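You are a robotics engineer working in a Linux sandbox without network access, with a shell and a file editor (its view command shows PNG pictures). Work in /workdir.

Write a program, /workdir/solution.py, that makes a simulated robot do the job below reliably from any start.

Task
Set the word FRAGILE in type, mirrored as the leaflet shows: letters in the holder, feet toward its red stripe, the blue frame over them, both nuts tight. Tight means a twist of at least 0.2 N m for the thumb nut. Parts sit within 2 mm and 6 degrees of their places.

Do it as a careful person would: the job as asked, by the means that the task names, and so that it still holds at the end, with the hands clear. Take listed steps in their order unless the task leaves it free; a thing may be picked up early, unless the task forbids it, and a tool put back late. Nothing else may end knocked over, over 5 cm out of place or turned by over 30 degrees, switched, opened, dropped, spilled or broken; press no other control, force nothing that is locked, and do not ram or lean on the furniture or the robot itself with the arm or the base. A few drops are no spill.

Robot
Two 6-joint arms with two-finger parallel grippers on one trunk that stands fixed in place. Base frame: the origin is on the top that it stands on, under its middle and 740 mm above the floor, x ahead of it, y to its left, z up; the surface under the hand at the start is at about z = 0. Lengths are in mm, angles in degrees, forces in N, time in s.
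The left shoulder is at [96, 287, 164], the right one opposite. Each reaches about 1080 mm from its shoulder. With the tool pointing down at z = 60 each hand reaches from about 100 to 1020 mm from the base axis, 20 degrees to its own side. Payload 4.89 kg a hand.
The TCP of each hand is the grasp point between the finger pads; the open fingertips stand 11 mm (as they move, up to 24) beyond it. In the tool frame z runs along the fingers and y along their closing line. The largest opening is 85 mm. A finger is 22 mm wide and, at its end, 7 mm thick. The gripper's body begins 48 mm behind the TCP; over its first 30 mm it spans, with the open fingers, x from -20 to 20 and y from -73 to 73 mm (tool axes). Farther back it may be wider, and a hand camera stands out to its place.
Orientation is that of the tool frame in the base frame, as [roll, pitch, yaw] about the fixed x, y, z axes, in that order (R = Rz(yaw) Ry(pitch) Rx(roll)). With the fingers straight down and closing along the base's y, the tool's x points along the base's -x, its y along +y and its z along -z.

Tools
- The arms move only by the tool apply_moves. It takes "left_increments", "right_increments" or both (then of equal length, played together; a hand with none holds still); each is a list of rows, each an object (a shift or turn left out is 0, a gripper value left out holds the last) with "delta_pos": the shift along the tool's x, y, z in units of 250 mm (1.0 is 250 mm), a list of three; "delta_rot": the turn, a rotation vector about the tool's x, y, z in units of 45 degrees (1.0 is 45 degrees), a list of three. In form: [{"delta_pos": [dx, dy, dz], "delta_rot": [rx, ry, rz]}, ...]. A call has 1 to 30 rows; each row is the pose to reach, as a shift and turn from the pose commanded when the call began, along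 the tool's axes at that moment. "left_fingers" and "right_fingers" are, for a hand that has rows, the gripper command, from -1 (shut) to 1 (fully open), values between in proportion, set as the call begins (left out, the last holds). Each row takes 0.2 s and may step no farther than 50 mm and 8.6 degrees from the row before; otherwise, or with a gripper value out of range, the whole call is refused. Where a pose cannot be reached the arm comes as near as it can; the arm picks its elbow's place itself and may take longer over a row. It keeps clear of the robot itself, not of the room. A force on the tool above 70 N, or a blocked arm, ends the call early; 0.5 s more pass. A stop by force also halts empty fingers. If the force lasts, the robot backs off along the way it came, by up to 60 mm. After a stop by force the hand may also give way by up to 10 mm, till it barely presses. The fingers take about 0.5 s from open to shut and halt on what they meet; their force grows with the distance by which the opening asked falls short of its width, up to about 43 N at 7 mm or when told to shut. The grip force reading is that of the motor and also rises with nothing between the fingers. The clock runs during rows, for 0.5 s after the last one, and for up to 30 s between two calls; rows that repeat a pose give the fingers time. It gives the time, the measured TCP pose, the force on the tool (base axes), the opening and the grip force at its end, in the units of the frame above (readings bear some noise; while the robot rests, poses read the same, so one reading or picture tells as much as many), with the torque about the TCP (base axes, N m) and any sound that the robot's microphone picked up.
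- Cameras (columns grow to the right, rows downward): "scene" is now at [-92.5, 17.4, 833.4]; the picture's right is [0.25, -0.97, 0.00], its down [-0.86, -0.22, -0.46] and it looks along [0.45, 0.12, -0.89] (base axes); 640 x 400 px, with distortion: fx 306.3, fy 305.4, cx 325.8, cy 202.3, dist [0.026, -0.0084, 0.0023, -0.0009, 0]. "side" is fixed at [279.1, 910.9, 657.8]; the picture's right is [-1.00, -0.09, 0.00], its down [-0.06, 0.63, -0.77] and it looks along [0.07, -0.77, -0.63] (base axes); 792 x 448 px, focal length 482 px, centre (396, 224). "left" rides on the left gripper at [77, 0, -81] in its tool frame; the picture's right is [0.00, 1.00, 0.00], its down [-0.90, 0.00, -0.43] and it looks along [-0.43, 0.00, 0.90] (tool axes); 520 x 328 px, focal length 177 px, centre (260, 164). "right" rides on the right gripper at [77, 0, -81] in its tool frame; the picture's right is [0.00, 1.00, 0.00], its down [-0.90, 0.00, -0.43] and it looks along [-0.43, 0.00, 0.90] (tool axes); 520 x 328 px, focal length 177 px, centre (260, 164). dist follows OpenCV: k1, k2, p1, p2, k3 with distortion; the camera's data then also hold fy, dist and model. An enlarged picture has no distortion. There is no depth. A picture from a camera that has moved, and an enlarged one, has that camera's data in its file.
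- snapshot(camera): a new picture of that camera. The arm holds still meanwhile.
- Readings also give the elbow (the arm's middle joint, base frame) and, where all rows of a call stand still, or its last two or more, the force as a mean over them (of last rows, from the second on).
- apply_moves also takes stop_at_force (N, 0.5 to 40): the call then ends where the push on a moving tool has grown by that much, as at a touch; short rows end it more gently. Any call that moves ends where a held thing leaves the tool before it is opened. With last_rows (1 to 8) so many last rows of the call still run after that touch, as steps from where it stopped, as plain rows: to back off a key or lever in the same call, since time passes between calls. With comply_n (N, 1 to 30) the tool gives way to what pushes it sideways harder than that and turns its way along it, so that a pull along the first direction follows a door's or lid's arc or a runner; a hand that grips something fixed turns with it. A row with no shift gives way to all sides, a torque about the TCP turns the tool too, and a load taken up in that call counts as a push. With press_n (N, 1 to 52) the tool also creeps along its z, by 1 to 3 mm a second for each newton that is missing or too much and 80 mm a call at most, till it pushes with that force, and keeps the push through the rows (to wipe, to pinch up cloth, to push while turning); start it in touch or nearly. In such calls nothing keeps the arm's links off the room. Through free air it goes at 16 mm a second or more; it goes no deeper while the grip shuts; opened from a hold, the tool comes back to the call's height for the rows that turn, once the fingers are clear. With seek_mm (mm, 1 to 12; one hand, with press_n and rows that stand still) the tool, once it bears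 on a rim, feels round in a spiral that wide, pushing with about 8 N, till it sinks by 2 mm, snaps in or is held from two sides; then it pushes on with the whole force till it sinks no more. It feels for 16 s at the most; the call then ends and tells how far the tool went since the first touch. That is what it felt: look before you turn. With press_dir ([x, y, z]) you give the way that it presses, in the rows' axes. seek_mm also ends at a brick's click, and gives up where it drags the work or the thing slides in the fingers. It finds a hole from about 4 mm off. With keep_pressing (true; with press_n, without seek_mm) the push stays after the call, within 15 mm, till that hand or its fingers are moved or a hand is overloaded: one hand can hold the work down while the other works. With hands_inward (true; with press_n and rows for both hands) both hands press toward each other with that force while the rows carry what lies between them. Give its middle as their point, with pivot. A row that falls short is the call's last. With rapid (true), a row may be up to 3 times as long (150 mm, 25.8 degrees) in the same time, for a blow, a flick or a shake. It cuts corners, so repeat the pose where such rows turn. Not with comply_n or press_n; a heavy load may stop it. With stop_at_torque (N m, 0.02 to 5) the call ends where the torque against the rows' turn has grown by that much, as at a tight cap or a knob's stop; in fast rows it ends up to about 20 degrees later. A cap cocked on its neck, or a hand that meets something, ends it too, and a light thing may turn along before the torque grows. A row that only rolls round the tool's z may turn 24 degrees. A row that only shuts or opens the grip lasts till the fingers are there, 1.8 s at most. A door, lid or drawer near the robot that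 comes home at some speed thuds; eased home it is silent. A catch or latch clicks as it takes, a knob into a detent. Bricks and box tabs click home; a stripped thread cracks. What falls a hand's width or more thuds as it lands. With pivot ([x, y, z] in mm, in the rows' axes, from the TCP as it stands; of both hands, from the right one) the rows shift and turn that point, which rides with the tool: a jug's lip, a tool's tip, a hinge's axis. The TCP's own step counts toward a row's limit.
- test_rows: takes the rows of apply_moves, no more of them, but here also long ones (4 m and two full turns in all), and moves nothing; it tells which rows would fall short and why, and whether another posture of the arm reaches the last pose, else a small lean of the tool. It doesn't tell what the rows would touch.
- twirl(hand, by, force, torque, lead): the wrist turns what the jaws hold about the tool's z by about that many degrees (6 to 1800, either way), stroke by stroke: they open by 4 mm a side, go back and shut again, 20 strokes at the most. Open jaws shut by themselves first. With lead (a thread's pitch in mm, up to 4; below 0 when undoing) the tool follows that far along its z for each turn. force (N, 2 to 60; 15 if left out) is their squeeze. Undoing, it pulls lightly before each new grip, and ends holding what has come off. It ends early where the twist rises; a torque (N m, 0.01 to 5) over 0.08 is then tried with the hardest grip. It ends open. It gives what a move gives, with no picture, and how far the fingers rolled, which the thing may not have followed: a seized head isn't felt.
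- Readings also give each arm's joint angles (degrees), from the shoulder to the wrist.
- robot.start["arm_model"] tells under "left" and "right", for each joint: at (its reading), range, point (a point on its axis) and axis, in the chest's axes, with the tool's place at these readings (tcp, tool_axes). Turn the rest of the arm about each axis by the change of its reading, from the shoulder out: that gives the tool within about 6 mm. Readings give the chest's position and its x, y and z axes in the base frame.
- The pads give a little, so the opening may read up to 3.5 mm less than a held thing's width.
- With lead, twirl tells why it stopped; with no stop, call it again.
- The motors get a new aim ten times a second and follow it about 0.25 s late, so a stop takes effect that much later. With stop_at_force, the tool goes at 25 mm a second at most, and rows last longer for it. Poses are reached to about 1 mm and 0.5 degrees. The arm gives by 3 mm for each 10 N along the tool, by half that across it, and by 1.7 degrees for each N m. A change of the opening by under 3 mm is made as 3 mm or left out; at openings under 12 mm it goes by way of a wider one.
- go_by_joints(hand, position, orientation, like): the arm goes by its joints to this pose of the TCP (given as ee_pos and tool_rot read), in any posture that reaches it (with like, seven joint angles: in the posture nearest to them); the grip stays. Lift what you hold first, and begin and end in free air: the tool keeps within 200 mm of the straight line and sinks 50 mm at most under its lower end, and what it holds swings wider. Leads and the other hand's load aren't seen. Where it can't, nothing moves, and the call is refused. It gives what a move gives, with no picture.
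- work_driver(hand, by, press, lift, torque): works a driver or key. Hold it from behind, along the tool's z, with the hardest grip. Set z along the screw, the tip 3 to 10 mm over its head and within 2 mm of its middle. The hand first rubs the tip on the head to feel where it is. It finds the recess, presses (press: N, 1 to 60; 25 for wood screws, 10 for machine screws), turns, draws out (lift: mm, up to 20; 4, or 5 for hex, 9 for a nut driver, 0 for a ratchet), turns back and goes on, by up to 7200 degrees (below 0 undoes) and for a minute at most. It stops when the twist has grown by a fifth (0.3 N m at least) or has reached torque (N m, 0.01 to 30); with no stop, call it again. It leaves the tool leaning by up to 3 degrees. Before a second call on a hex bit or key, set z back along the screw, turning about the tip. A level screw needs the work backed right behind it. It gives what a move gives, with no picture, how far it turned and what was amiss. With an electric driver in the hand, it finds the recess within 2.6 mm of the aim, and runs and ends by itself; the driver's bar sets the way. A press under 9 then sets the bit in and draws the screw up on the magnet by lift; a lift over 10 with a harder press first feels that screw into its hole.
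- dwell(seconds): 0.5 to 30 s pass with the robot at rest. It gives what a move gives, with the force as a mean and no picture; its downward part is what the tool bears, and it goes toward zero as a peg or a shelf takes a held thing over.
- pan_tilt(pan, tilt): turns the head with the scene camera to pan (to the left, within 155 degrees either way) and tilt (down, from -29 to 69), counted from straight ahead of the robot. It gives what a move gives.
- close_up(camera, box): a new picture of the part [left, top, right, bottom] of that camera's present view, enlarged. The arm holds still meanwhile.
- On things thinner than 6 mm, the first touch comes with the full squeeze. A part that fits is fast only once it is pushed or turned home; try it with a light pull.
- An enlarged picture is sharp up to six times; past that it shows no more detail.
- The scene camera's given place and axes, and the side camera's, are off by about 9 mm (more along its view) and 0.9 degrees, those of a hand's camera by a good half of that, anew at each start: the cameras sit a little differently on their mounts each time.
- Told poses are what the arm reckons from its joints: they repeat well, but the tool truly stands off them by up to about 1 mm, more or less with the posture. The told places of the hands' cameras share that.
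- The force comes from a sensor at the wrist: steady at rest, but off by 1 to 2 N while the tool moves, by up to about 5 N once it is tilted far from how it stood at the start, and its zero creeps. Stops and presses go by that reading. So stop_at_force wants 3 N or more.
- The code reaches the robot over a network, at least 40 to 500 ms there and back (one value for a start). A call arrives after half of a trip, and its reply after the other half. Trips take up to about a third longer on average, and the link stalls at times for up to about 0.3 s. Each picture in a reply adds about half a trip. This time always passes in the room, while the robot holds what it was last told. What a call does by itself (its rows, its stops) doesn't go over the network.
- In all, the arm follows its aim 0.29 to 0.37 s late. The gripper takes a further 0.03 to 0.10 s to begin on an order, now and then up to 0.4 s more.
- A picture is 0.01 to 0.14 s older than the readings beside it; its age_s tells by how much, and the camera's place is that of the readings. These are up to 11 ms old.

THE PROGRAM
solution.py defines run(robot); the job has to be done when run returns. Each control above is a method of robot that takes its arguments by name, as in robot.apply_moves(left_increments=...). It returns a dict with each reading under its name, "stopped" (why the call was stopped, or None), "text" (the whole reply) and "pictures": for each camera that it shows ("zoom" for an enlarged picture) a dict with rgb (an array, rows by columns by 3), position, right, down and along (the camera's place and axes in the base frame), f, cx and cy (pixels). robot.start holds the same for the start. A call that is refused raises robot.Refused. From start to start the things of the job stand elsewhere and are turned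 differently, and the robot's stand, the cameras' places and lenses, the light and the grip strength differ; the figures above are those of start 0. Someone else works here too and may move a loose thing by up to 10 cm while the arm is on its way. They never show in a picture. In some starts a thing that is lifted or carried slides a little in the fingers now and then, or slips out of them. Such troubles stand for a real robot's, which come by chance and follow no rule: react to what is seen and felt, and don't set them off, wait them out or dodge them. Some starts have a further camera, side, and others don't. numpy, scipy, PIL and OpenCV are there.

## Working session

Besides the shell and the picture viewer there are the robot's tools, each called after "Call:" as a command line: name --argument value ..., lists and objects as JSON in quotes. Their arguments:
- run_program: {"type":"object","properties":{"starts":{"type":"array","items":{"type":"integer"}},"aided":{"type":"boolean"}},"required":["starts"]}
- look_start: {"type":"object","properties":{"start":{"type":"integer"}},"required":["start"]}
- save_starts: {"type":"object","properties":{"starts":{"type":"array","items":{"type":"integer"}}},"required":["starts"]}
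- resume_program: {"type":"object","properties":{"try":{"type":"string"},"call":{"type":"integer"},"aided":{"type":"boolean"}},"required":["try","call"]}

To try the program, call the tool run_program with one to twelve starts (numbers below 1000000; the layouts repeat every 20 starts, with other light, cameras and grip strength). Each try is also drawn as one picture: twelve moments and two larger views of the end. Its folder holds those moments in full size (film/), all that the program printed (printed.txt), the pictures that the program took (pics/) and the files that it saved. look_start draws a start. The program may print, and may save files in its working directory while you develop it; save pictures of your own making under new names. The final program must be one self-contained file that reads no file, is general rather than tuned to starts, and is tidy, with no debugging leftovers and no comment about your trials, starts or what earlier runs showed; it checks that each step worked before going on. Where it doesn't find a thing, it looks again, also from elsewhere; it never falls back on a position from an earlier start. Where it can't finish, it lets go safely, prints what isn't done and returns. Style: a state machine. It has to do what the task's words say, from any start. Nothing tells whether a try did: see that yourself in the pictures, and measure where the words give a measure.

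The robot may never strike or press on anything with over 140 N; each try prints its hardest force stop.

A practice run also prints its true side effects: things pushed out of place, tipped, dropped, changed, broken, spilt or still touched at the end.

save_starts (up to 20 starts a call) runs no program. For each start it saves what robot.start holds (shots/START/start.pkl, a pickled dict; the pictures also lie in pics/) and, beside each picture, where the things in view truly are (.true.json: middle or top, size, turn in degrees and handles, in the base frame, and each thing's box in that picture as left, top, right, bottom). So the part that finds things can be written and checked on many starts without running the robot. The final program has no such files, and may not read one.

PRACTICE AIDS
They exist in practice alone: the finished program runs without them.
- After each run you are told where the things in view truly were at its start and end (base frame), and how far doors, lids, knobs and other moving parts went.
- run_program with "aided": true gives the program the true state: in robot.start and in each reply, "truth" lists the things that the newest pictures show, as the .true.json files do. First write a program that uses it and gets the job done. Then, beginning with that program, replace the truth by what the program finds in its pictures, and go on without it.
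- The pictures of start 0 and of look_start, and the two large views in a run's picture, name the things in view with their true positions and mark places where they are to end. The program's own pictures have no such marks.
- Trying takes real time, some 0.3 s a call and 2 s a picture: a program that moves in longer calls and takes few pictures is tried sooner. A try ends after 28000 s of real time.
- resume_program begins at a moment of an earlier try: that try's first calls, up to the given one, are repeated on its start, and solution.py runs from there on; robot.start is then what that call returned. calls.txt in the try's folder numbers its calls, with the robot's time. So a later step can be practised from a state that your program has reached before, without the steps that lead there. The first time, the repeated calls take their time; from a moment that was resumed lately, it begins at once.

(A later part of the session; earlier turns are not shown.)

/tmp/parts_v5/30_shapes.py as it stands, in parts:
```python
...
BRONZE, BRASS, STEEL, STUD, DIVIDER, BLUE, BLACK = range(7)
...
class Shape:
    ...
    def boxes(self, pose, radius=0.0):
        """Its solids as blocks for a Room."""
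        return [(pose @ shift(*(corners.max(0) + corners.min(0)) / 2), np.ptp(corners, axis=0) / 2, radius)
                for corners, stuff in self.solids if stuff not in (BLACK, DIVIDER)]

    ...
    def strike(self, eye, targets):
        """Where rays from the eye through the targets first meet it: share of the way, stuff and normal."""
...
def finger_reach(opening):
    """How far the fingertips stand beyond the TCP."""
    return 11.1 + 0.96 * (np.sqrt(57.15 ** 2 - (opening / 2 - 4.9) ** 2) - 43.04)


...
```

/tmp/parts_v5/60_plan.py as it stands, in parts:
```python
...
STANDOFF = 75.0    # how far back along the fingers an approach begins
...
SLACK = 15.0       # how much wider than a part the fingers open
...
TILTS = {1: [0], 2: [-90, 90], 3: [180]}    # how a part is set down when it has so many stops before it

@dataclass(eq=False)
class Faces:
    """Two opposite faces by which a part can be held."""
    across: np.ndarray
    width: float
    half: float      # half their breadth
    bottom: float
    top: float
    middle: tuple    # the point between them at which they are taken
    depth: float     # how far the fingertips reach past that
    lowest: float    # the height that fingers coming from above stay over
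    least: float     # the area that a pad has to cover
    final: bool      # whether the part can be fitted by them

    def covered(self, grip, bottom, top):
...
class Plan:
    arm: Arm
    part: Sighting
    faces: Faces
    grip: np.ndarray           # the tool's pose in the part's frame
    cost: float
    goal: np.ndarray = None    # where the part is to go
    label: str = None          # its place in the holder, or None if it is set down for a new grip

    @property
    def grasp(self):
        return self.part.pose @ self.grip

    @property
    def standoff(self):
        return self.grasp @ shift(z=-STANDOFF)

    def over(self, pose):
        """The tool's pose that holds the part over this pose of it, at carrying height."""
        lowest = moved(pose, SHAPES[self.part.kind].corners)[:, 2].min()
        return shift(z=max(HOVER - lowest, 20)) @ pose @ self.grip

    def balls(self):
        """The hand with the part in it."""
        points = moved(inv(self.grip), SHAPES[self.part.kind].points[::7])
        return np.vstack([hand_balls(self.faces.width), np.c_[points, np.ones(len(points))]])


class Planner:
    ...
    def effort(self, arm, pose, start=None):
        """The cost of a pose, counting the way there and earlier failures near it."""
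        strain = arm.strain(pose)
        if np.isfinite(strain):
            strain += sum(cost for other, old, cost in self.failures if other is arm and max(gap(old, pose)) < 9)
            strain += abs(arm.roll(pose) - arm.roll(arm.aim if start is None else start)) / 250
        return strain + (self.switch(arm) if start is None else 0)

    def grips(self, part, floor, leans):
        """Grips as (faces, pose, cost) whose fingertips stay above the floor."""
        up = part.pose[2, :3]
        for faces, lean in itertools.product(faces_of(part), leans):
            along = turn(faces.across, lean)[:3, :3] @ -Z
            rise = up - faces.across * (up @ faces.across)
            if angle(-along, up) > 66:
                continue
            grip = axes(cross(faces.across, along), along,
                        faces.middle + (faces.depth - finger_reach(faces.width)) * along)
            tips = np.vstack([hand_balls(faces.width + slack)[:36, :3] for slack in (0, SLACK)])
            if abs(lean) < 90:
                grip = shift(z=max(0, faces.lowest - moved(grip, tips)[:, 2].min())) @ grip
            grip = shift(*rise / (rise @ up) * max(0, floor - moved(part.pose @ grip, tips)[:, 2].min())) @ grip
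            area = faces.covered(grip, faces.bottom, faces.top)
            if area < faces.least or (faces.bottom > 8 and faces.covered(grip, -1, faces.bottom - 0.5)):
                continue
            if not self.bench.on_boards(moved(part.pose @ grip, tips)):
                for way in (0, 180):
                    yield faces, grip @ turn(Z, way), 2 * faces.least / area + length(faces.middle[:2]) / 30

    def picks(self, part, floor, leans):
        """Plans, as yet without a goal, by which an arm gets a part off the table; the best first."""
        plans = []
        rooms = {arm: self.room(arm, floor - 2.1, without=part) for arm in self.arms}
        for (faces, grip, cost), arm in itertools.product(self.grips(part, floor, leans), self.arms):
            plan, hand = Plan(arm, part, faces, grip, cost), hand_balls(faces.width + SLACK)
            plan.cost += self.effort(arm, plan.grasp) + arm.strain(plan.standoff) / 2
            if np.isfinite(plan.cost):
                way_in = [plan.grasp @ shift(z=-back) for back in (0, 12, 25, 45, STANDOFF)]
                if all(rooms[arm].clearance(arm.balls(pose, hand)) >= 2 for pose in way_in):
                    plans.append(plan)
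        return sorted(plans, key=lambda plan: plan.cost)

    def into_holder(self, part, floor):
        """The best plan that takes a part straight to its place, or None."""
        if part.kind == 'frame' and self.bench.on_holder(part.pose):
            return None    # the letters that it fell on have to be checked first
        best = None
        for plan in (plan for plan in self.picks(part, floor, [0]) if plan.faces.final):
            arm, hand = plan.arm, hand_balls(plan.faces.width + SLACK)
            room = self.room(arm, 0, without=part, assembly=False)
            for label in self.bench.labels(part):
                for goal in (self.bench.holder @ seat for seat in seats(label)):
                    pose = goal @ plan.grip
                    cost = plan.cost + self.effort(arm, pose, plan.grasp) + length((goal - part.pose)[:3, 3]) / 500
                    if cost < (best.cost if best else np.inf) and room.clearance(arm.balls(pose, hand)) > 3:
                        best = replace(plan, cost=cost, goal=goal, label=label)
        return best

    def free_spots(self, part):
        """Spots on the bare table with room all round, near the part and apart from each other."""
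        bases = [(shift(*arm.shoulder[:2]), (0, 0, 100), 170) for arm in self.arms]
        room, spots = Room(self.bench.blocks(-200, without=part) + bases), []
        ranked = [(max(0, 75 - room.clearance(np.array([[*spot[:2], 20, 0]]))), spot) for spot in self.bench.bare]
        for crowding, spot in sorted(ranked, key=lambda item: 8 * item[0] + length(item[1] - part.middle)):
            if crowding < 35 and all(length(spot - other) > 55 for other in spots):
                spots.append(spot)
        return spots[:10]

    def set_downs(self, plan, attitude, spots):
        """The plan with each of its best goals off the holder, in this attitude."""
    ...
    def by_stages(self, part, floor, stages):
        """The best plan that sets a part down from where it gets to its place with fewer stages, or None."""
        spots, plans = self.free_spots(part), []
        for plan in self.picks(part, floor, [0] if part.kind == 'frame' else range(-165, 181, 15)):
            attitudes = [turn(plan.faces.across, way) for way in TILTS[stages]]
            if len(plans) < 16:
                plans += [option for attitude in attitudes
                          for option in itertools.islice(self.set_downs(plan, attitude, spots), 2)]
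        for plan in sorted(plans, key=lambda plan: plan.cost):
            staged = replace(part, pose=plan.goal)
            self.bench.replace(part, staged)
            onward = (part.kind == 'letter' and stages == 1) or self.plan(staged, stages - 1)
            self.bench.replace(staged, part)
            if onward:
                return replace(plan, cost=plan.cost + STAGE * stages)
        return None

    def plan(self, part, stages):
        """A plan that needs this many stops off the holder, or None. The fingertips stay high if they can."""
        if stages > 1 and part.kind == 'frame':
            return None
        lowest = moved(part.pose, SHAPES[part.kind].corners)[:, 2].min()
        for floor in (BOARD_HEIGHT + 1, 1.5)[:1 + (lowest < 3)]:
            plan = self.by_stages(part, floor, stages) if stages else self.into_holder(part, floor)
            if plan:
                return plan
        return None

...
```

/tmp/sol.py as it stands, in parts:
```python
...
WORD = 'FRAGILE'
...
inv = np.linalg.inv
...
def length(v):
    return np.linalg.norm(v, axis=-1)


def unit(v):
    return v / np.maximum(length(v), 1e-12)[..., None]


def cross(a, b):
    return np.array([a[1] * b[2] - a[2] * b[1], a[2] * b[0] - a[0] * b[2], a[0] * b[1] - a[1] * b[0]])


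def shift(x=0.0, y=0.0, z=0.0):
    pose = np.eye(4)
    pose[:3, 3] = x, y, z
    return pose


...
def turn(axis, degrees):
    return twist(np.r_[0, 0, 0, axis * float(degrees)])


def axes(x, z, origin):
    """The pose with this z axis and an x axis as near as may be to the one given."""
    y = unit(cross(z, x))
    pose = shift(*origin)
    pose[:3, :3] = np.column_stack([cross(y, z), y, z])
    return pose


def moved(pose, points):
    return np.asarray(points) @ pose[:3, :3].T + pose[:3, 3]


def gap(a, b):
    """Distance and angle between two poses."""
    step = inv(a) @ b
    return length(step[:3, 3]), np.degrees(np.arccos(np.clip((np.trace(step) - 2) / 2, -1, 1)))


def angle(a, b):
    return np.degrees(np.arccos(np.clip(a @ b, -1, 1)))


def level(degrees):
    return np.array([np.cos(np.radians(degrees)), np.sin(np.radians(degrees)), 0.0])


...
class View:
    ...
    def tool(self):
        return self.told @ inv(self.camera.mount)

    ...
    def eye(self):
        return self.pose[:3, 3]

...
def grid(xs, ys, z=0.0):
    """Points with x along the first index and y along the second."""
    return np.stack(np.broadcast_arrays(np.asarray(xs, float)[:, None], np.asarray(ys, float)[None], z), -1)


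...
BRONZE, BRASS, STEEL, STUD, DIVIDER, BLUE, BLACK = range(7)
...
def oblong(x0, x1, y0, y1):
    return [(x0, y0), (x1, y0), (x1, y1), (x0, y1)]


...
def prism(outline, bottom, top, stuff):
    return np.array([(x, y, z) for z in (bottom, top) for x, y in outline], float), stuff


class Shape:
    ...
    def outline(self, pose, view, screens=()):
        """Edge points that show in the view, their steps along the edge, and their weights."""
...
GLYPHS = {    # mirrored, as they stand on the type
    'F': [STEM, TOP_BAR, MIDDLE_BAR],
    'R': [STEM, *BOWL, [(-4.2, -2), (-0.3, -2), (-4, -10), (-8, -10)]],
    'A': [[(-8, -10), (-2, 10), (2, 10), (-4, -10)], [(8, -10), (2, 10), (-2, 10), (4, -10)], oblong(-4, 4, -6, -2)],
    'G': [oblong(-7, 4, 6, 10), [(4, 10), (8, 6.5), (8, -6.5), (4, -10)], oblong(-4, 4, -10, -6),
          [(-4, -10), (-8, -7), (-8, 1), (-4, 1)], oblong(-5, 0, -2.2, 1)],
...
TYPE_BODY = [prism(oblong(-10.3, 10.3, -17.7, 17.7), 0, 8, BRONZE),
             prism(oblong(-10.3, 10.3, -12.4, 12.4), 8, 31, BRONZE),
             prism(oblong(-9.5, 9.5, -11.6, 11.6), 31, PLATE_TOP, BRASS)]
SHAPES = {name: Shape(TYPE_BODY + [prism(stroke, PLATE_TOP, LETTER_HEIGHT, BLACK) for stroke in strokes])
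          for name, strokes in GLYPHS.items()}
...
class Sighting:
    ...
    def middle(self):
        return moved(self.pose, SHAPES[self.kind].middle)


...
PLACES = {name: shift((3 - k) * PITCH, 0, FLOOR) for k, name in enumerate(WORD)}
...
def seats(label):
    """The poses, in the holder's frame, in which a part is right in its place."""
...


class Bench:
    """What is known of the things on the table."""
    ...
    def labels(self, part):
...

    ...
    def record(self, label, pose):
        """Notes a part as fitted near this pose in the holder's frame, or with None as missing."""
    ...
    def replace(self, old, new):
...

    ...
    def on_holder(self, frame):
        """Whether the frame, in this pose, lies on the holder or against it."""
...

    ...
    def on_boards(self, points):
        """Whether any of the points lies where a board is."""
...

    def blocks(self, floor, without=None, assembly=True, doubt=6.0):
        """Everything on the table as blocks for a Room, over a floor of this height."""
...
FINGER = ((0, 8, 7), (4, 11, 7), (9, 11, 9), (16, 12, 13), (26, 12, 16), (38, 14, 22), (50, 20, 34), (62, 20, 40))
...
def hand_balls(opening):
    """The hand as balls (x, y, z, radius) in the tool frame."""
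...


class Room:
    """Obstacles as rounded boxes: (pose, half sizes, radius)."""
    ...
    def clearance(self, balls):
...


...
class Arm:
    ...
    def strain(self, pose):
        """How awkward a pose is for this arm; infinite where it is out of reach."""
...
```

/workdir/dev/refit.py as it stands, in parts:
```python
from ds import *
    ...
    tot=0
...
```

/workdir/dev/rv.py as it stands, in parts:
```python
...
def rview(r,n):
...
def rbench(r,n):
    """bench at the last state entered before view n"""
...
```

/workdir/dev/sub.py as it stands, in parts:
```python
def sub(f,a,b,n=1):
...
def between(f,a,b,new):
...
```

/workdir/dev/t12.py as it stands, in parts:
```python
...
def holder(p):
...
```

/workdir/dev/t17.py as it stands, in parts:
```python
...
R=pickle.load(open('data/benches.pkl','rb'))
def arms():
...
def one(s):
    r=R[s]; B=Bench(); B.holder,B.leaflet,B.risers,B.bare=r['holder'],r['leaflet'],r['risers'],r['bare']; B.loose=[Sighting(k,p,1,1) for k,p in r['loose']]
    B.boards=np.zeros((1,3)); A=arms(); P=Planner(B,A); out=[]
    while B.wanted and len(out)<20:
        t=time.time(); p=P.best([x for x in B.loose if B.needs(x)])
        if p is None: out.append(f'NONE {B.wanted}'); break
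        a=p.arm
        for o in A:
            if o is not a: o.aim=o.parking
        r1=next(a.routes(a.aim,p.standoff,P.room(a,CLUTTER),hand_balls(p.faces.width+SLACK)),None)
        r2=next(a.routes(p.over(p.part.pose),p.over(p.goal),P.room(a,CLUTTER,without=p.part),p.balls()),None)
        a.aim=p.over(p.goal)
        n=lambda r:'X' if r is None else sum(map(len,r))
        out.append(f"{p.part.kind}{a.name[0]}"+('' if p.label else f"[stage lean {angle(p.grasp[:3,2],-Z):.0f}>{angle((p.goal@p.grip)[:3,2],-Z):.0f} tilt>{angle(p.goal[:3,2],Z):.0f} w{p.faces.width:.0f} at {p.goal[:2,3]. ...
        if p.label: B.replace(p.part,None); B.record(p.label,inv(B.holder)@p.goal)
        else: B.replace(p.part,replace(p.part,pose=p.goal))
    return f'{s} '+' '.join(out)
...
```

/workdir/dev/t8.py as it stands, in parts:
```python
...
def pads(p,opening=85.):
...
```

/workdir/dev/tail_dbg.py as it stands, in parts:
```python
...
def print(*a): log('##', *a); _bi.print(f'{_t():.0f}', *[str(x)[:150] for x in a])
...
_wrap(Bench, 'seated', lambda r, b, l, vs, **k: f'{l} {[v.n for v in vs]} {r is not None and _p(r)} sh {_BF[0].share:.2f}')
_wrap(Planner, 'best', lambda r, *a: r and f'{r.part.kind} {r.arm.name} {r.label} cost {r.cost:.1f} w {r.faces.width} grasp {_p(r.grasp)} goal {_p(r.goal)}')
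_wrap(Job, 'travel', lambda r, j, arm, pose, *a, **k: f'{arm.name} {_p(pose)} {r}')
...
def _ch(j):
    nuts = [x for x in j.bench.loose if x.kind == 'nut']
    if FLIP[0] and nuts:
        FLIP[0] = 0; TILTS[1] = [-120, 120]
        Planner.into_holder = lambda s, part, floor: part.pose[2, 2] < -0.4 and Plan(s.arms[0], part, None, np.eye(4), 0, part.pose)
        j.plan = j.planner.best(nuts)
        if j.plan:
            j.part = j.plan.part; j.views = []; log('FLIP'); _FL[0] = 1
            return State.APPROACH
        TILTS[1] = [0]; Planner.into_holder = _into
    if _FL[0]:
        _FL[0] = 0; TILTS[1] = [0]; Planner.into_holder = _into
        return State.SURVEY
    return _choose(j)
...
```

View /tmp/v/a.png

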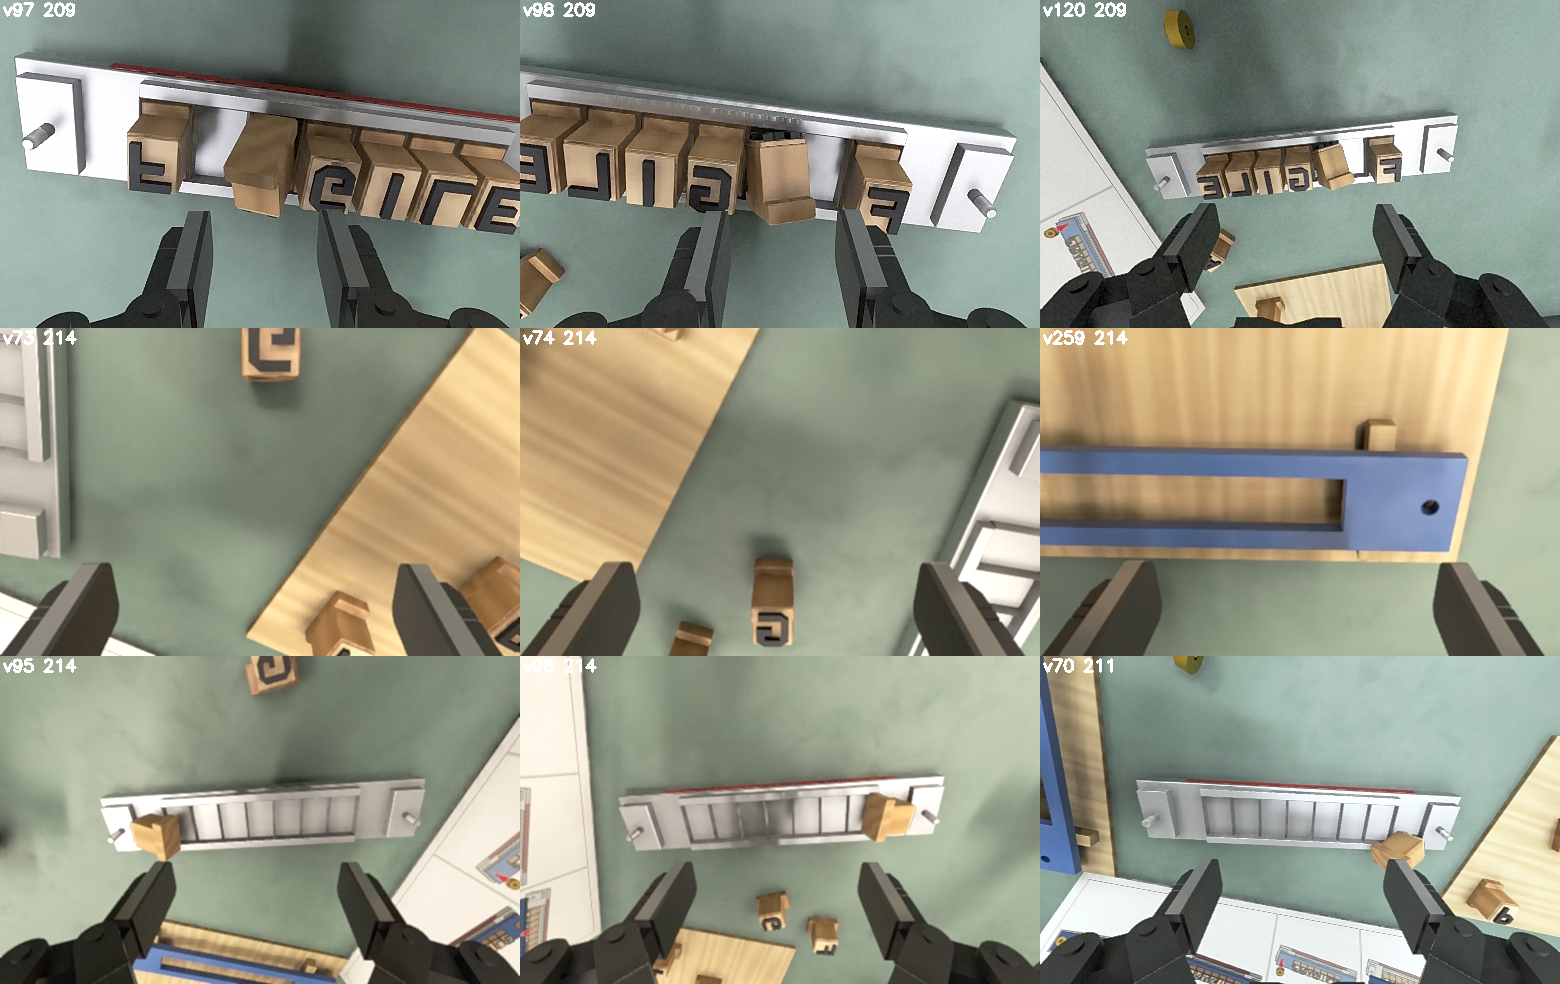

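```bash
cd /workdir/dev; export OMP_NUM_THREADS=1; cat > t47.py <<'EOF'
from rv import *
v=rview('026_start209',98)
for t in v.d['truth']: print(t)
B=rbench('026_start209',98); t=time.time(); 
for k in range(100): SHAPES['letter'].outline(B.holder@shift(z=20),v)
print((time.time()-t)*10,'ms', len(SHAPES['letter'].points))
t=time.time()
for k in range(100): SHAPES['letter'].outline(B.holder@shift(z=20),v,[(B.assembly,B.holder)])
print((time.time()-t)*10,'ms')
EOF
python t47.py; python -c "import mujoco" ; python -c "import pybullet"
```

```text
{'name': 'type holder', 'centre': [341.0, 6.0, 20.0], 'size': [280.0, 56.0, 40.0], 'yaw': 172.0, 'tilt': 0, 'foot_top_z': [0.0, 40.0]}
{'name': 'letter g type', 'centre': [341.0, 6.0, 32.0], 'size': [21.0, 36.0, 36.0], 'yaw': 172.0, 'tilt': 0, 'foot_top_z': [14.0, 50.0]}
{'name': 'letter e type', 'centre': [412.0, -4.0, 32.0], 'size': [21.0, 36.0, 36.0], 'yaw': 171.0, 'tilt': 0, 'foot_top_z': [14.0, 50.0]}
{'name': 'letter i type', 'centre': [365.0, 3.0, 32.0], 'size': [21.0, 36.0, 36.0], 'yaw': 172.0, 'tilt': 0, 'foot_top_z': [14.0, 50.0]}
{'name': 'letter r type', 'centre': [314.0, 7.0, 33.0], 'size': [21.0, 36.0, 36.0], 'yaw': 177.0, 'tilt': 109, 'foot_top_z': [8.0, 58.0]}
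{'name': 'letter f type', 'centre': [270.0, 17.0, 32.0], 'size': [21.0, 36.0, 36.0], 'yaw': 172.0, 'tilt': 0, 'foot_top_z': [14.0, 50.0]}
{'name': 'letter l type', 'centre': [389.0, -1.0, 32.0], 'size': [21.0, 36.0, 36.0], 'yaw': 172.0, 'tilt': 0, 'foot_top_z': [14.0, 50.0]}
{'name': 'letter a type', 'centre': [463.0, 89.0, 18.0], 'size': [21.0, 36.0, 36.0], 'yaw': -61.0, 'tilt': 0, 'foot_top_z': [0.0, 36.0]}
{'name': 'clamp frame', 'centre': [360.0, -226.0, 22.0], 'size': [272.0, 48.0, 8.0], 'yaw': 0.0, 'tilt': 0, 'foot_top_z': [18.0, 26.0]}
{'name': 'thumb nut', 'centre': [332.0, -288.0, 13.0], 'size': [26.0, 26.0, 13.0], 'yaw': -98.0, 'tilt': 0, 'foot_top_z': [6.0, 19.0]}
{'name': 'thumb nut', 'centre': [400.0, -119.0, 12.0], 'size': [26.0, 26.0, 13.0], 'yaw': -106.0, 'tilt': 90, 'foot_top_z': [-5.0, 29.0]}
{'name': 'letter p type', 'centre': [438.0, 207.0, 24.0], 'size': [21.0, 36.0, 36.0], 'yaw': -88.0, 'tilt': 0, 'foot_top_z': [6.0, 42.0]}
{'name': 'type board', 'centre': [378.0, 265.0, 3.0], 'size': [190.0, 200.0, 6.0], 'yaw': -90.0, 'tilt': 0, 'foot_top_z': [0.0, 6.0]}
{'name': 'clamp board', 'centre': [367.0, -273.0, 9.0], 'size': [170.0, 300.0, 18.0], 'yaw': -92.0, 'tilt': 0, 'foot_top_z': [0.0, 18.0]}
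{'name': 'type leaflet', 'centre': [622.0, -17.0, 133.0], 'size': [420.0, 193.0, 265.0], 'yaw': -92.0, 'tilt': 0, 'foot_top_z': [0.0, 266.0]}
{'name': 'letter t type', 'centre': [318.0, 323.0, 24.0], 'size': [21.0, 36.0, 36.0], 'yaw': -93.0, 'tilt': 0, 'foot_top_z': [6.0, 42.0]}
0.7048773765563965 ms 360
2.746119499206543 msTraceback (most recent call last):
  File "<string>", line 1, in <module>
    import pybullet
ModuleNotFoundError: No module named 'pybullet'
```

```bash
cd /workdir/dev; export OMP_NUM_THREADS=1; cat > phys.py <<'EOF'
# own little drop model, built from the measured shapes
from refit import *
import mujoco
def q(T): x,y,z,w=Rotation.from_matrix(T[:3,:3]).as_quat(); return f'pos="{T[0,3]/1e3} {T[1,3]/1e3} {T[2,3]/1e3}" quat="{w} {x} {y} {z}"'
def geoms(name,solids,assets,extra=''):
    out=''
    for k,(c,st) in enumerate(solids):
        if st==BLACK and name in('nut','frame'): continue
        assets[f'{name}{k}']=f'<mesh name="{name}{k}" vertex="{" ".join(f"{x/1e3:.6f}" for x in c.ravel())}"/>'
        out+=f'<geom type="mesh" mesh="{name}{k}" {extra}/>'
    return out
def solids(kind):
    if kind in GLYPHS: return TYPE_BODY+[prism(oblong(-8,8,-10,10),33,36,BRONZE)]
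    return SHAPES[kind].solids
def build(parts,holder=np.eye(4),tool=None,fixed=()):
    """parts: list of (kind,pose)"""
    A={}; b=f'<body {q(holder)}>{geoms("holder",SHAPES["holder"].solids,A)}</body>'
    for k,p in fixed: b+=f'<body {q(p)}>{geoms(k,solids(k),A)}</body>'
    for i,(k,p) in enumerate(parts): b+=f'<body name="p{i}" {q(p)}><freejoint/>{geoms("L" if k in GLYPHS else k,solids(k),A,"density=\"%d\""%(2700 if k=="frame" else 7000))}</body>'
    act=''
    if tool is not None:
        b+=f'<body name="tool" {q(tool)} gravcomp="1"><inertial pos="0 0 0" mass="2" diaginertia=".01 .01 .01"/>'+''.join(f'<joint name="t{i}" type="slide" axis="{a}" damping="200"/>' for i,a in enumerate(("1 0 0","0 1 0","0 0 1")))
        for s,n in((1,'a'),(-1,'b')):
            pts=np.array([(x*w,s*y*t,-back) for back,w,t in FINGER[:6] for x in(-1,1) for y in(0,1)])/1e3
            A[n]=f'<mesh name="{n}" vertex="{" ".join(map(str,pts.ravel()))}"/>'
            b+=f'<body gravcomp="1"><joint name="{n}" type="slide" axis="0 {s} 0" damping="150" armature="0.3"/><geom type="mesh" mesh="{n}" friction="0.8 0.003 0.0001" condim="4" contype="2" conaffinity="1"/></body>'
        b+='</body>'
        act='<equality><joint joint1="a" joint2="b" solref="0.002 1"/></equality><actuator>'+''.join(f'<position joint="t{i}" kp="{k}"/>' for i,k in enumerate((6600,6600,3300)))+'<position joint="a" kp="6000" forcerange="-35 35"/><position joint="b" kp="6000" forcerange="-35 35"/></actuator>'
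    m=mujoco.MjModel.from_xml_string(f'<mujoco><option timestep="0.0005" cone="elliptic" impratio="5" integrator="implicitfast"/><default><geom friction="0.45 0.001 0.0001" solref="0.003 0.7"/></default><asset>{"".join(A.values())}</asset><worldbody><geom type="plane" size="2 2 1"/>{b}</worldbody>{act}</mujoco>')
    return m,mujoco.MjData(m)
def poses(d,n):
    out=[]
    for i in range(n):
        x=d.qpos[7*i:7*i+7]; T=shift(*x[:3]*1e3); T[:3,:3]=Rotation.from_quat(np.r_[x[4:],x[3]]).as_matrix(); out.append(T)
    return out
def P(T): return np.r_[T[:3, 3].round(1), round(np.degrees(np.arctan2(T[1, 0], T[0, 0])), 1), round(angle(T[:3, 2], Z), 1)].tolist()
def drop(seed):
    r=np.random.default_rng(seed); order=list(r.permutation(list(WORD))); n=r.integers(0,7); me=order[n]; fitted=order[:n]
    way=level(r.uniform(0,360)); dist=r.choice([r.uniform(0,4),r.uniform(0,70)],p=[.3,.7])
    T=shift(*(PLACES[me][:2,3]+dist*way[:2]),r.uniform(58,72))@turn(Z,r.normal(0,.6*dist+.5))@turn(X,r.normal(0,4))@turn(Y,r.normal(0,10))
    m,d=build([(me,T)]+[(k,PLACES[k]) for k in fitted]); d.qvel[:3]=-way*min(.22,dist/150)*r.uniform(.5,1); d.qvel[3:6]=r.normal(0,1.5,3)
    mujoco.mj_step(m,d,3000); ps=poses(d,n+1)
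    return dict(me=me,pose=ps[0],fitted=dict(zip(fitted,ps[1:])))
if __name__=='__main__':
    from multiprocessing import Pool
    D=Pool(2).map(drop,range(400)); pickle.dump(D,open('data/drops.pkl','wb'))
    import collections; c=collections.Counter()
    for x in D:
        mid=moved(x['pose'],SHAPES['letter'].middle); low=moved(x['pose'],SHAPES['letter'].corners)[:,2].min(); t=angle(x['pose'][:3,2],Z)
        where='table far' if low<2 and abs(mid[1])>62 else 'table near' if low<2 else 'holder' if low<30 else 'on letters'
        c[where,'seated' if abs(low-14)<1 and t<3 else 'upright' if t<25 else 'tilted' if t<70 else 'lying' if t<125 else 'head down']+=1
        c['disturbed']+=any(max(gap(p,PLACES[k]))>4 for k,p in x['fitted'].items())
    for k in sorted(c,key=str): print(k,c[k])
EOF
time python phys.py
```

```text
('holder', 'head down') 4
('holder', 'lying') 79
('holder', 'seated') 92
('holder', 'tilted') 13
('holder', 'upright') 67
('on letters', 'tilted') 4
('on letters', 'upright') 1
('table far', 'lying') 100
('table far', 'upright') 1
('table near', 'lying') 31
('table near', 'upright') 8
disturbed 7
real	0m18.699s
user	0m35.558s
sys	0m0.140s
```

```bash
cd /workdir/dev; grep -n "faces\.\|SLACK" parts/*.py | cut -c1-170
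```

```text
parts/30_shapes.py:35:            faces.append(planes)
parts/60_plan.py:6:SLACK = 15.0       # how much wider than a part the fingers open
parts/60_plan.py:74:        return np.vstack([hand_balls(self.faces.width), np.c_[points, np.ones(len(points))]])
parts/60_plan.py:107:            along = turn(faces.across, lean)[:3, :3] @ -Z
parts/60_plan.py:108:            rise = up - faces.across * (up @ faces.across)
parts/60_plan.py:111:            grip = axes(cross(faces.across, along), along,
parts/60_plan.py:112:                        faces.middle + (faces.depth - finger_reach(faces.width)) * along)
parts/60_plan.py:113:            tips = np.vstack([hand_balls(faces.width + slack)[:36, :3] for slack in (0, SLACK)])
parts/60_plan.py:115:                grip = shift(z=max(0, faces.lowest - moved(grip, tips)[:, 2].min())) @ grip
parts/60_plan.py:117:            area = faces.covered(grip, faces.bottom, faces.top)
parts/60_plan.py:118:            if area < faces.least or (faces.bottom > 8 and faces.covered(grip, -1, faces.bottom - 0.5)):
parts/60_plan.py:122:                    yield faces, grip @ turn(Z, way), 2 * faces.least / area + length(faces.middle[:2]) / 30
parts/60_plan.py:129:            plan, hand = Plan(arm, part, faces, grip, cost), hand_balls(faces.width + SLACK)
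parts/60_plan.py:142:        for plan in (plan for plan in self.picks(part, floor, [0]) if plan.faces.final):
parts/60_plan.py:143:            arm, hand = plan.arm, hand_balls(plan.faces.width + SLACK)
parts/60_plan.py:176:        room, hand = self.room(arm, -1.5, without=plan.part), hand_balls(plan.faces.width + SLACK)
parts/60_plan.py:188:            attitudes = [turn(plan.faces.across, way) for way in TILTS[stages]]
parts/70_job.py:286:                arm.set_fingers(plan.faces.width + SLACK)
parts/70_job.py:293:            arm.set_fingers(plan.faces.width + SLACK)
parts/70_job.py:321:        if not -3.7 < arm.opening - plan.faces.width < 1.7:
parts/70_job.py:338:        pose, hand = plan.goal @ plan.grip, hand_balls(plan.faces.width + SLACK)
parts/70_job.py:343:        self.let_go(SLACK)
parts/70_job.py:383:            arm.set_fingers(plan.faces.width + 11)
parts/70_job.py:478:            arm.set_fingers(min(arm.opening + 11, plan.faces.width + SLACK) if plan else arm.opening)
```

```bash
cd /workdir/dev; export OMP_NUM_THREADS=1; cat > /tmp/e2.py <<'EOF'
from sub import *
sub('30_shapes.py', "if stuff not in (BLACK, DIVIDER)]", "if stuff != BLACK]")
between('60_plan.py', "@dataclass(eq=False)\nclass Plan:", "    @property\n    def grasp", '''@dataclass(eq=False)
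class Plan:
    part: Sighting
    grip: np.ndarray           # the tool's pose in the part's frame
    cost: float
    width: float               # of the part between the pads
    opening: float             # of the fingers on their way in
    narrowest: float           # what its width may come to if the part turns as they shut
    final: bool = False        # whether the part can be fitted with this grip
    arm: Arm = None
    goal: np.ndarray = None    # where the part is to go
    label: str = None          # its place in the holder, or None if it is set down for a new grip

''')
sub('60_plan.py', "hand_balls(self.faces.width)", "hand_balls(self.width)")
sub('60_plan.py', '"""Grips as (faces, pose, cost) whose fingertips stay above the floor."""', '"""Plans, as yet without arm or goal, that take a part by two faces with the fingertips above the floor."""')
between('60_plan.py', "            if not self.bench.on_boards(moved(part.pose @ grip, tips)):", "    def free_spots", '''            if not self.bench.on_boards(moved(part.pose @ grip, tips)):
                cost = 2 * faces.least / area + length(faces.middle[:2]) / 30
                yield Plan(part, grip, cost, faces.width, faces.width + SLACK, faces.width, faces.final)

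    def rough_grips(self, part):
        """Plans, as yet without arm or goal, that shut on whatever of a part comes between the pads."""
        shape, room = SHAPES[part.kind], Room(self.bench.blocks(0, without=part))
        rays = grid(np.arange(-25, 26, 1.5), [0]) + np.arange(-27, 12, 1.5)[:, None] * Z
        x, _, z = rays.reshape(-1, 3).T
        ways = [axis for axis in part.pose[:3, :3].T if abs(axis[2]) < 0.7] + list(map(level, range(0, 180, 15)))
        for across, lean in itertools.product(ways, (0, -25, 25)):
            along = turn(across, lean)[:3, :3] @ unit(cross(across, cross(across, Z)))
            basis = inv(part.pose) @ axes(cross(across, along), along, part.middle)
            skew = np.degrees(np.arccos(min(np.abs(basis[:3, 1]).max(), 1)))
            shares = [shape.strike(moved(basis, s * 5000 * Y), moved(basis, rays.reshape(-1, 3)))[0] for s in (-1, 1)]
            near, far = 5000 * (shares[0] - 1), 5000 * (1 - shares[1])
            for aside, depth in itertools.product(range(-12, 13, 4), range(-8, 9, 4)):
                under = (shares[0] < 9) & (np.abs(x - aside) < 10) & (z < depth)
                area = under.sum() * 1.5 ** 2
                if area < 100:
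                    continue
                low, high = near[under].min(), far[under].max()
                narrowest = np.median((far - near)[under]) if skew > 8 else high - low
                grip = basis @ shift(aside, (low + high) / 2, depth - finger_reach(high - low))
                for slack in (10, 6):
                    plan = Plan(part, grip, skew / 5 + 400 / area + abs(aside) / 8 + 6 / slack, high - low,
                                high - low + slack, narrowest)
                    fingers = np.vstack([hand_balls(width) for width in (plan.opening, plan.width, narrowest)])
                    balls = np.c_[moved(plan.grasp, fingers[:, :3]), fingers[:, 3]]
                    if room.clearance(balls) > 1 and not self.bench.on_boards(balls[:, :3]):
                        plan.__dict__.update(skew=skew, area=area, aside=aside, depth=depth, lean=lean)
                        yield plan
                        break

    def picks(self, part, floor, plans, margin=2):
        """The plans, the best first, with each arm and either way round in which the hand gets to the part."""
        rooms = {arm: self.room(arm, floor - 2.1, without=part) for arm in self.arms}
        plans = [replace(plan, arm=arm, grip=plan.grip @ turn(Z, way))
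                 for plan in plans for arm in self.arms for way in (0, 180)]
        for plan in plans:
            plan.cost += self.effort(plan.arm, plan.grasp) + plan.arm.strain(plan.standoff) / 2
        for plan in sorted((plan for plan in plans if np.isfinite(plan.cost)), key=lambda plan: plan.cost):
            way_in = (plan.grasp @ shift(z=-back) for back in (0, 12, 25, 45, STANDOFF))
            hand = hand_balls(plan.opening)
            if all(rooms[plan.arm].clearance(plan.arm.balls(pose, hand)) >= margin for pose in way_in):
                yield plan

    def into_holder(self, part, floor):
        """The best plan that takes a part straight to its place, or None."""
        if part.kind == 'frame' and self.bench.on_holder(part.pose):
            return None    # the letters that it fell on have to be checked first
        best = None
        for plan in self.picks(part, floor, (plan for plan in self.grips(part, floor, [0]) if plan.final)):
            arm, hand = plan.arm, hand_balls(plan.opening)
            room = self.room(arm, 0, without=part, assembly=False)
            for label in self.bench.labels(part):
                for goal in (self.bench.holder @ seat for seat in seats(label)):
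                    pose = goal @ plan.grip
                    cost = plan.cost + self.effort(arm, pose, plan.grasp) + length((goal - part.pose)[:3, 3]) / 500
                    if cost < (best.cost if best else np.inf) and room.clearance(arm.balls(pose, hand)) > 3:
                        best = replace(plan, cost=cost, goal=goal, label=label)
        return best

''')
sub('60_plan.py', "hand_balls(plan.faces.width + SLACK)", "hand_balls(plan.opening)")
sub('60_plan.py', '''        for plan in self.picks(part, floor, [0] if part.kind == 'frame' else range(-165, 181, 15)):
            attitudes = [turn(plan.faces.across, way) for way in TILTS[stages]]
''', '''        leans = [0] if part.kind == 'frame' else range(-165, 181, 15)
        for plan in self.picks(part, floor, self.grips(part, floor, leans)):
            attitudes = [turn(plan.grip[:3, 1], way) for way in TILTS[stages]]
''')
sub('60_plan.py', "    def plan(self, part, stages):", '''    def clear_away(self, part):
        """The best plan that brings a part onto the bare table by any grip at all, or None."""
        spots = self.free_spots(part)
        picks = itertools.islice(self.picks(part, 2.1, self.rough_grips(part), 0.5), 12)
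        return next((option for plan in picks for attitude in (np.eye(4), part.pose)
                     for option in self.set_downs(plan, attitude, spots)), None)

    def plan(self, part, stages):''')
sub('70_job.py', "plan.faces.width + SLACK", "plan.opening", 0)
sub('70_job.py', "if not -3.7 < arm.opening - plan.faces.width < 1.7:", "if not plan.narrowest - 3.7 < arm.opening < plan.width + 1.7:")
sub('70_job.py', "plan.faces.width + 11", "plan.width + 11")
EOF
PYTHONPATH=. python /tmp/e2.py; sed -i 's/r\.faces\.width/r.width:.1f/; s/Plan(s.arms\[0\], part, None, np.eye(4), 0, part.pose)/Plan(part, np.eye(4), 0, 25, 40, 25, arm=s.arms[0], goal=part.pose)/' tail_dbg.py; sed -i 's/p\.faces\.width+SLACK/p.opening/; s/p\.faces\.width/p.width/' t17.py
cat > t48.py <<'EOF'
# rescue grips on the drop model
from phys import *
from t17 import arms, R
from multiprocessing import Pool
import collections
D=pickle.load(open('data/drops.pkl','rb'))
def scene(i):
    x=D[i]; r=R[list(R)[i%len(R)]]; B=Bench(); B.holder,B.leaflet,B.risers,B.bare=r['holder'],r['leaflet'],r['risers'],r['bare']; B.boards=np.zeros((1,3))
    B.loose=[Sighting(k,p,1,1) for k,p in r['loose'] if k not in x['fitted'] and k!=x['me']]
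    for k,p in x['fitted'].items():
        if max(gap(p,PLACES[k]))<4: B.record(k,p)
        else: B.loose.append(Sighting(k,B.holder@p,1,1))
    part=Sighting(x['me'],B.holder@x['pose'],1,1)
    B.loose=[o for o in B.loose if length(o.middle-part.middle)>40 or o.kind in x['fitted']]+[part]
    return B,part
def attempt(i,B,plan,noise=0.7,seed=0):
    x=D[i]; r=np.random.default_rng(i+seed); tool=shift(*r.normal(0,noise,3))@inv(B.holder)@plan.grasp@turn(Z,r.normal(0,1))
    n=len(x['fitted'])+1; m,d=build([(x['me'],x['pose'])]+list(x['fitted'].items()),tool=tool); k=7*n
    def go(offset,w,t):
        a=d.ctrl.copy(); 
        for s in np.linspace(0,1,int(t/0.01)):
            d.ctrl[:3]=a[:3]+s*(np.array(offset)/1e3-a[:3]); d.ctrl[3:]=a[3:]+s*(w/2e3-a[3:]); mujoco.mj_step(m,d,20)
    reach=lambda w: np.array([0,0,finger_reach(w)])
    d.qpos[k:k+3]=d.ctrl[:3]=(reach(plan.opening)-[0,0,40])/1e3; d.qpos[k+3:]=d.ctrl[3:]=plan.opening/2e3
    go(reach(plan.opening),plan.opening,.6); go(reach(plan.opening),plan.opening,.2)
    if length(d.qpos[k:k+3]*1e3-reach(plan.opening))>2.5: return 'met',0
    go(reach(plan.width),plan.width,.15); go(reach(plan.narrowest),0,.4); go(reach(plan.narrowest),0,.3); w=(d.qpos[k+3]+d.qpos[k+4])*1e3
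    z0=moved(poses(d,1)[0],SHAPES['letter'].middle)[2]; up=reach(plan.narrowest)+tool[2,:3]*60
    go(up,0,.7); go(up,0,.6); ps=poses(d,n)
    if moved(ps[0],SHAPES['letter'].middle)[2]<z0+45: return 'lost',w
    if any(max(gap(a,b))>4 for a,b in zip(ps[1:],x['fitted'].values())): return 'disturbed',w
    return ('ok' if plan.narrowest-3.7<w<plan.width+1.7 else 'width'),w
def where(i):
    x=D[i]; mid=moved(x['pose'],SHAPES['letter'].middle); low=moved(x['pose'],SHAPES['letter'].corners)[:,2].min(); t=angle(x['pose'][:3,2],Z)
    return ('table far' if low<2 and abs(mid[1])>62 else 'table near' if low<2 else 'holder' if low<30 else 'on letters','seated' if abs(low-14)<1 and t<3 else 'upright' if t<25 else 'tilted' if t<70 else 'lying' if t<125 else 'head down')
def one(i):
    B,part=scene(i); Pn=Planner(B,arms()); t=time.time(); p=Pn.best([part]); t1=time.time()-t; a=attempt(i,B,p)[0] if p else 'none'
    t=time.time(); q=Pn.clear_away(part); t2=time.time()-t; b=attempt(i,B,q)[0] if q else 'none'
    return i,where(i),a,b,t1,t2
if __name__=='__main__':
    I=[i for i in range(len(D)) if where(i)[1]!='seated' and (where(i)[0]!='table far' or i%5==0)]
    res=Pool(2).map(one,I); c=collections.defaultdict(collections.Counter)
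    for i,w,a,b,t1,t2 in res: c[w][a+'/'+b]+=1
    for w in sorted(c): print(w,dict(c[w]))
    print('times',np.mean([r[4] for r in res]),np.max([r[4] for r in res]),np.mean([r[5] for r in res]),np.max([r[5] for r in res]))
    print([(r[0],r[2],r[3]) for r in res if r[2]!='ok' and r[3]!='ok'])
EOF
time python t48.py
```

```text
('holder', 'head down') {'ok/ok': 3, 'none/ok': 1}
('holder', 'lying') {'none/ok': 65, 'none/width': 5, 'ok/ok': 6, 'ok/width': 1, 'width/ok': 1, 'none/disturbed': 1}
('holder', 'tilted') {'ok/ok': 7, 'ok/width': 2, 'none/ok': 4}
('holder', 'upright') {'disturbed/width': 3, 'disturbed/ok': 5, 'ok/ok': 45, 'none/ok': 6, 'disturbed/disturbed': 6, 'ok/width': 2}
('on letters', 'tilted') {'ok/ok': 4}
('on letters', 'upright') {'ok/ok': 1}
('table far', 'lying') {'ok/ok': 24, 'none/ok': 1}
('table near', 'lying') {'none/ok': 11, 'ok/ok': 20}
('table near', 'upright') {'ok/ok': 7, 'none/ok': 1}
times 0.28901662292151614 10.740339279174805 3.1936766402474763 3.8691647052764893
[(5, 'disturbed', 'width'), (20, 'none', 'width'), (68, 'disturbed', 'disturbed'), (85, 'disturbed', 'disturbed'), (101, 'disturbed', 'width'), (102, 'none', 'width'), (109, 'none', 'disturbed'), (178, 'disturbed', 'disturbed'), (207, 'disturbed', 'disturbed'), (241, 'none', 'width'), (267, 'none', 'width'), (301, 'disturbed', 'disturbed'), (306, 'disturbed', 'width'), (315, 'none', 'width'), (384, 'disturbed', 'disturbed')]
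real	7m45.610s
user	15m12.924s
sys	0m0.321s
```

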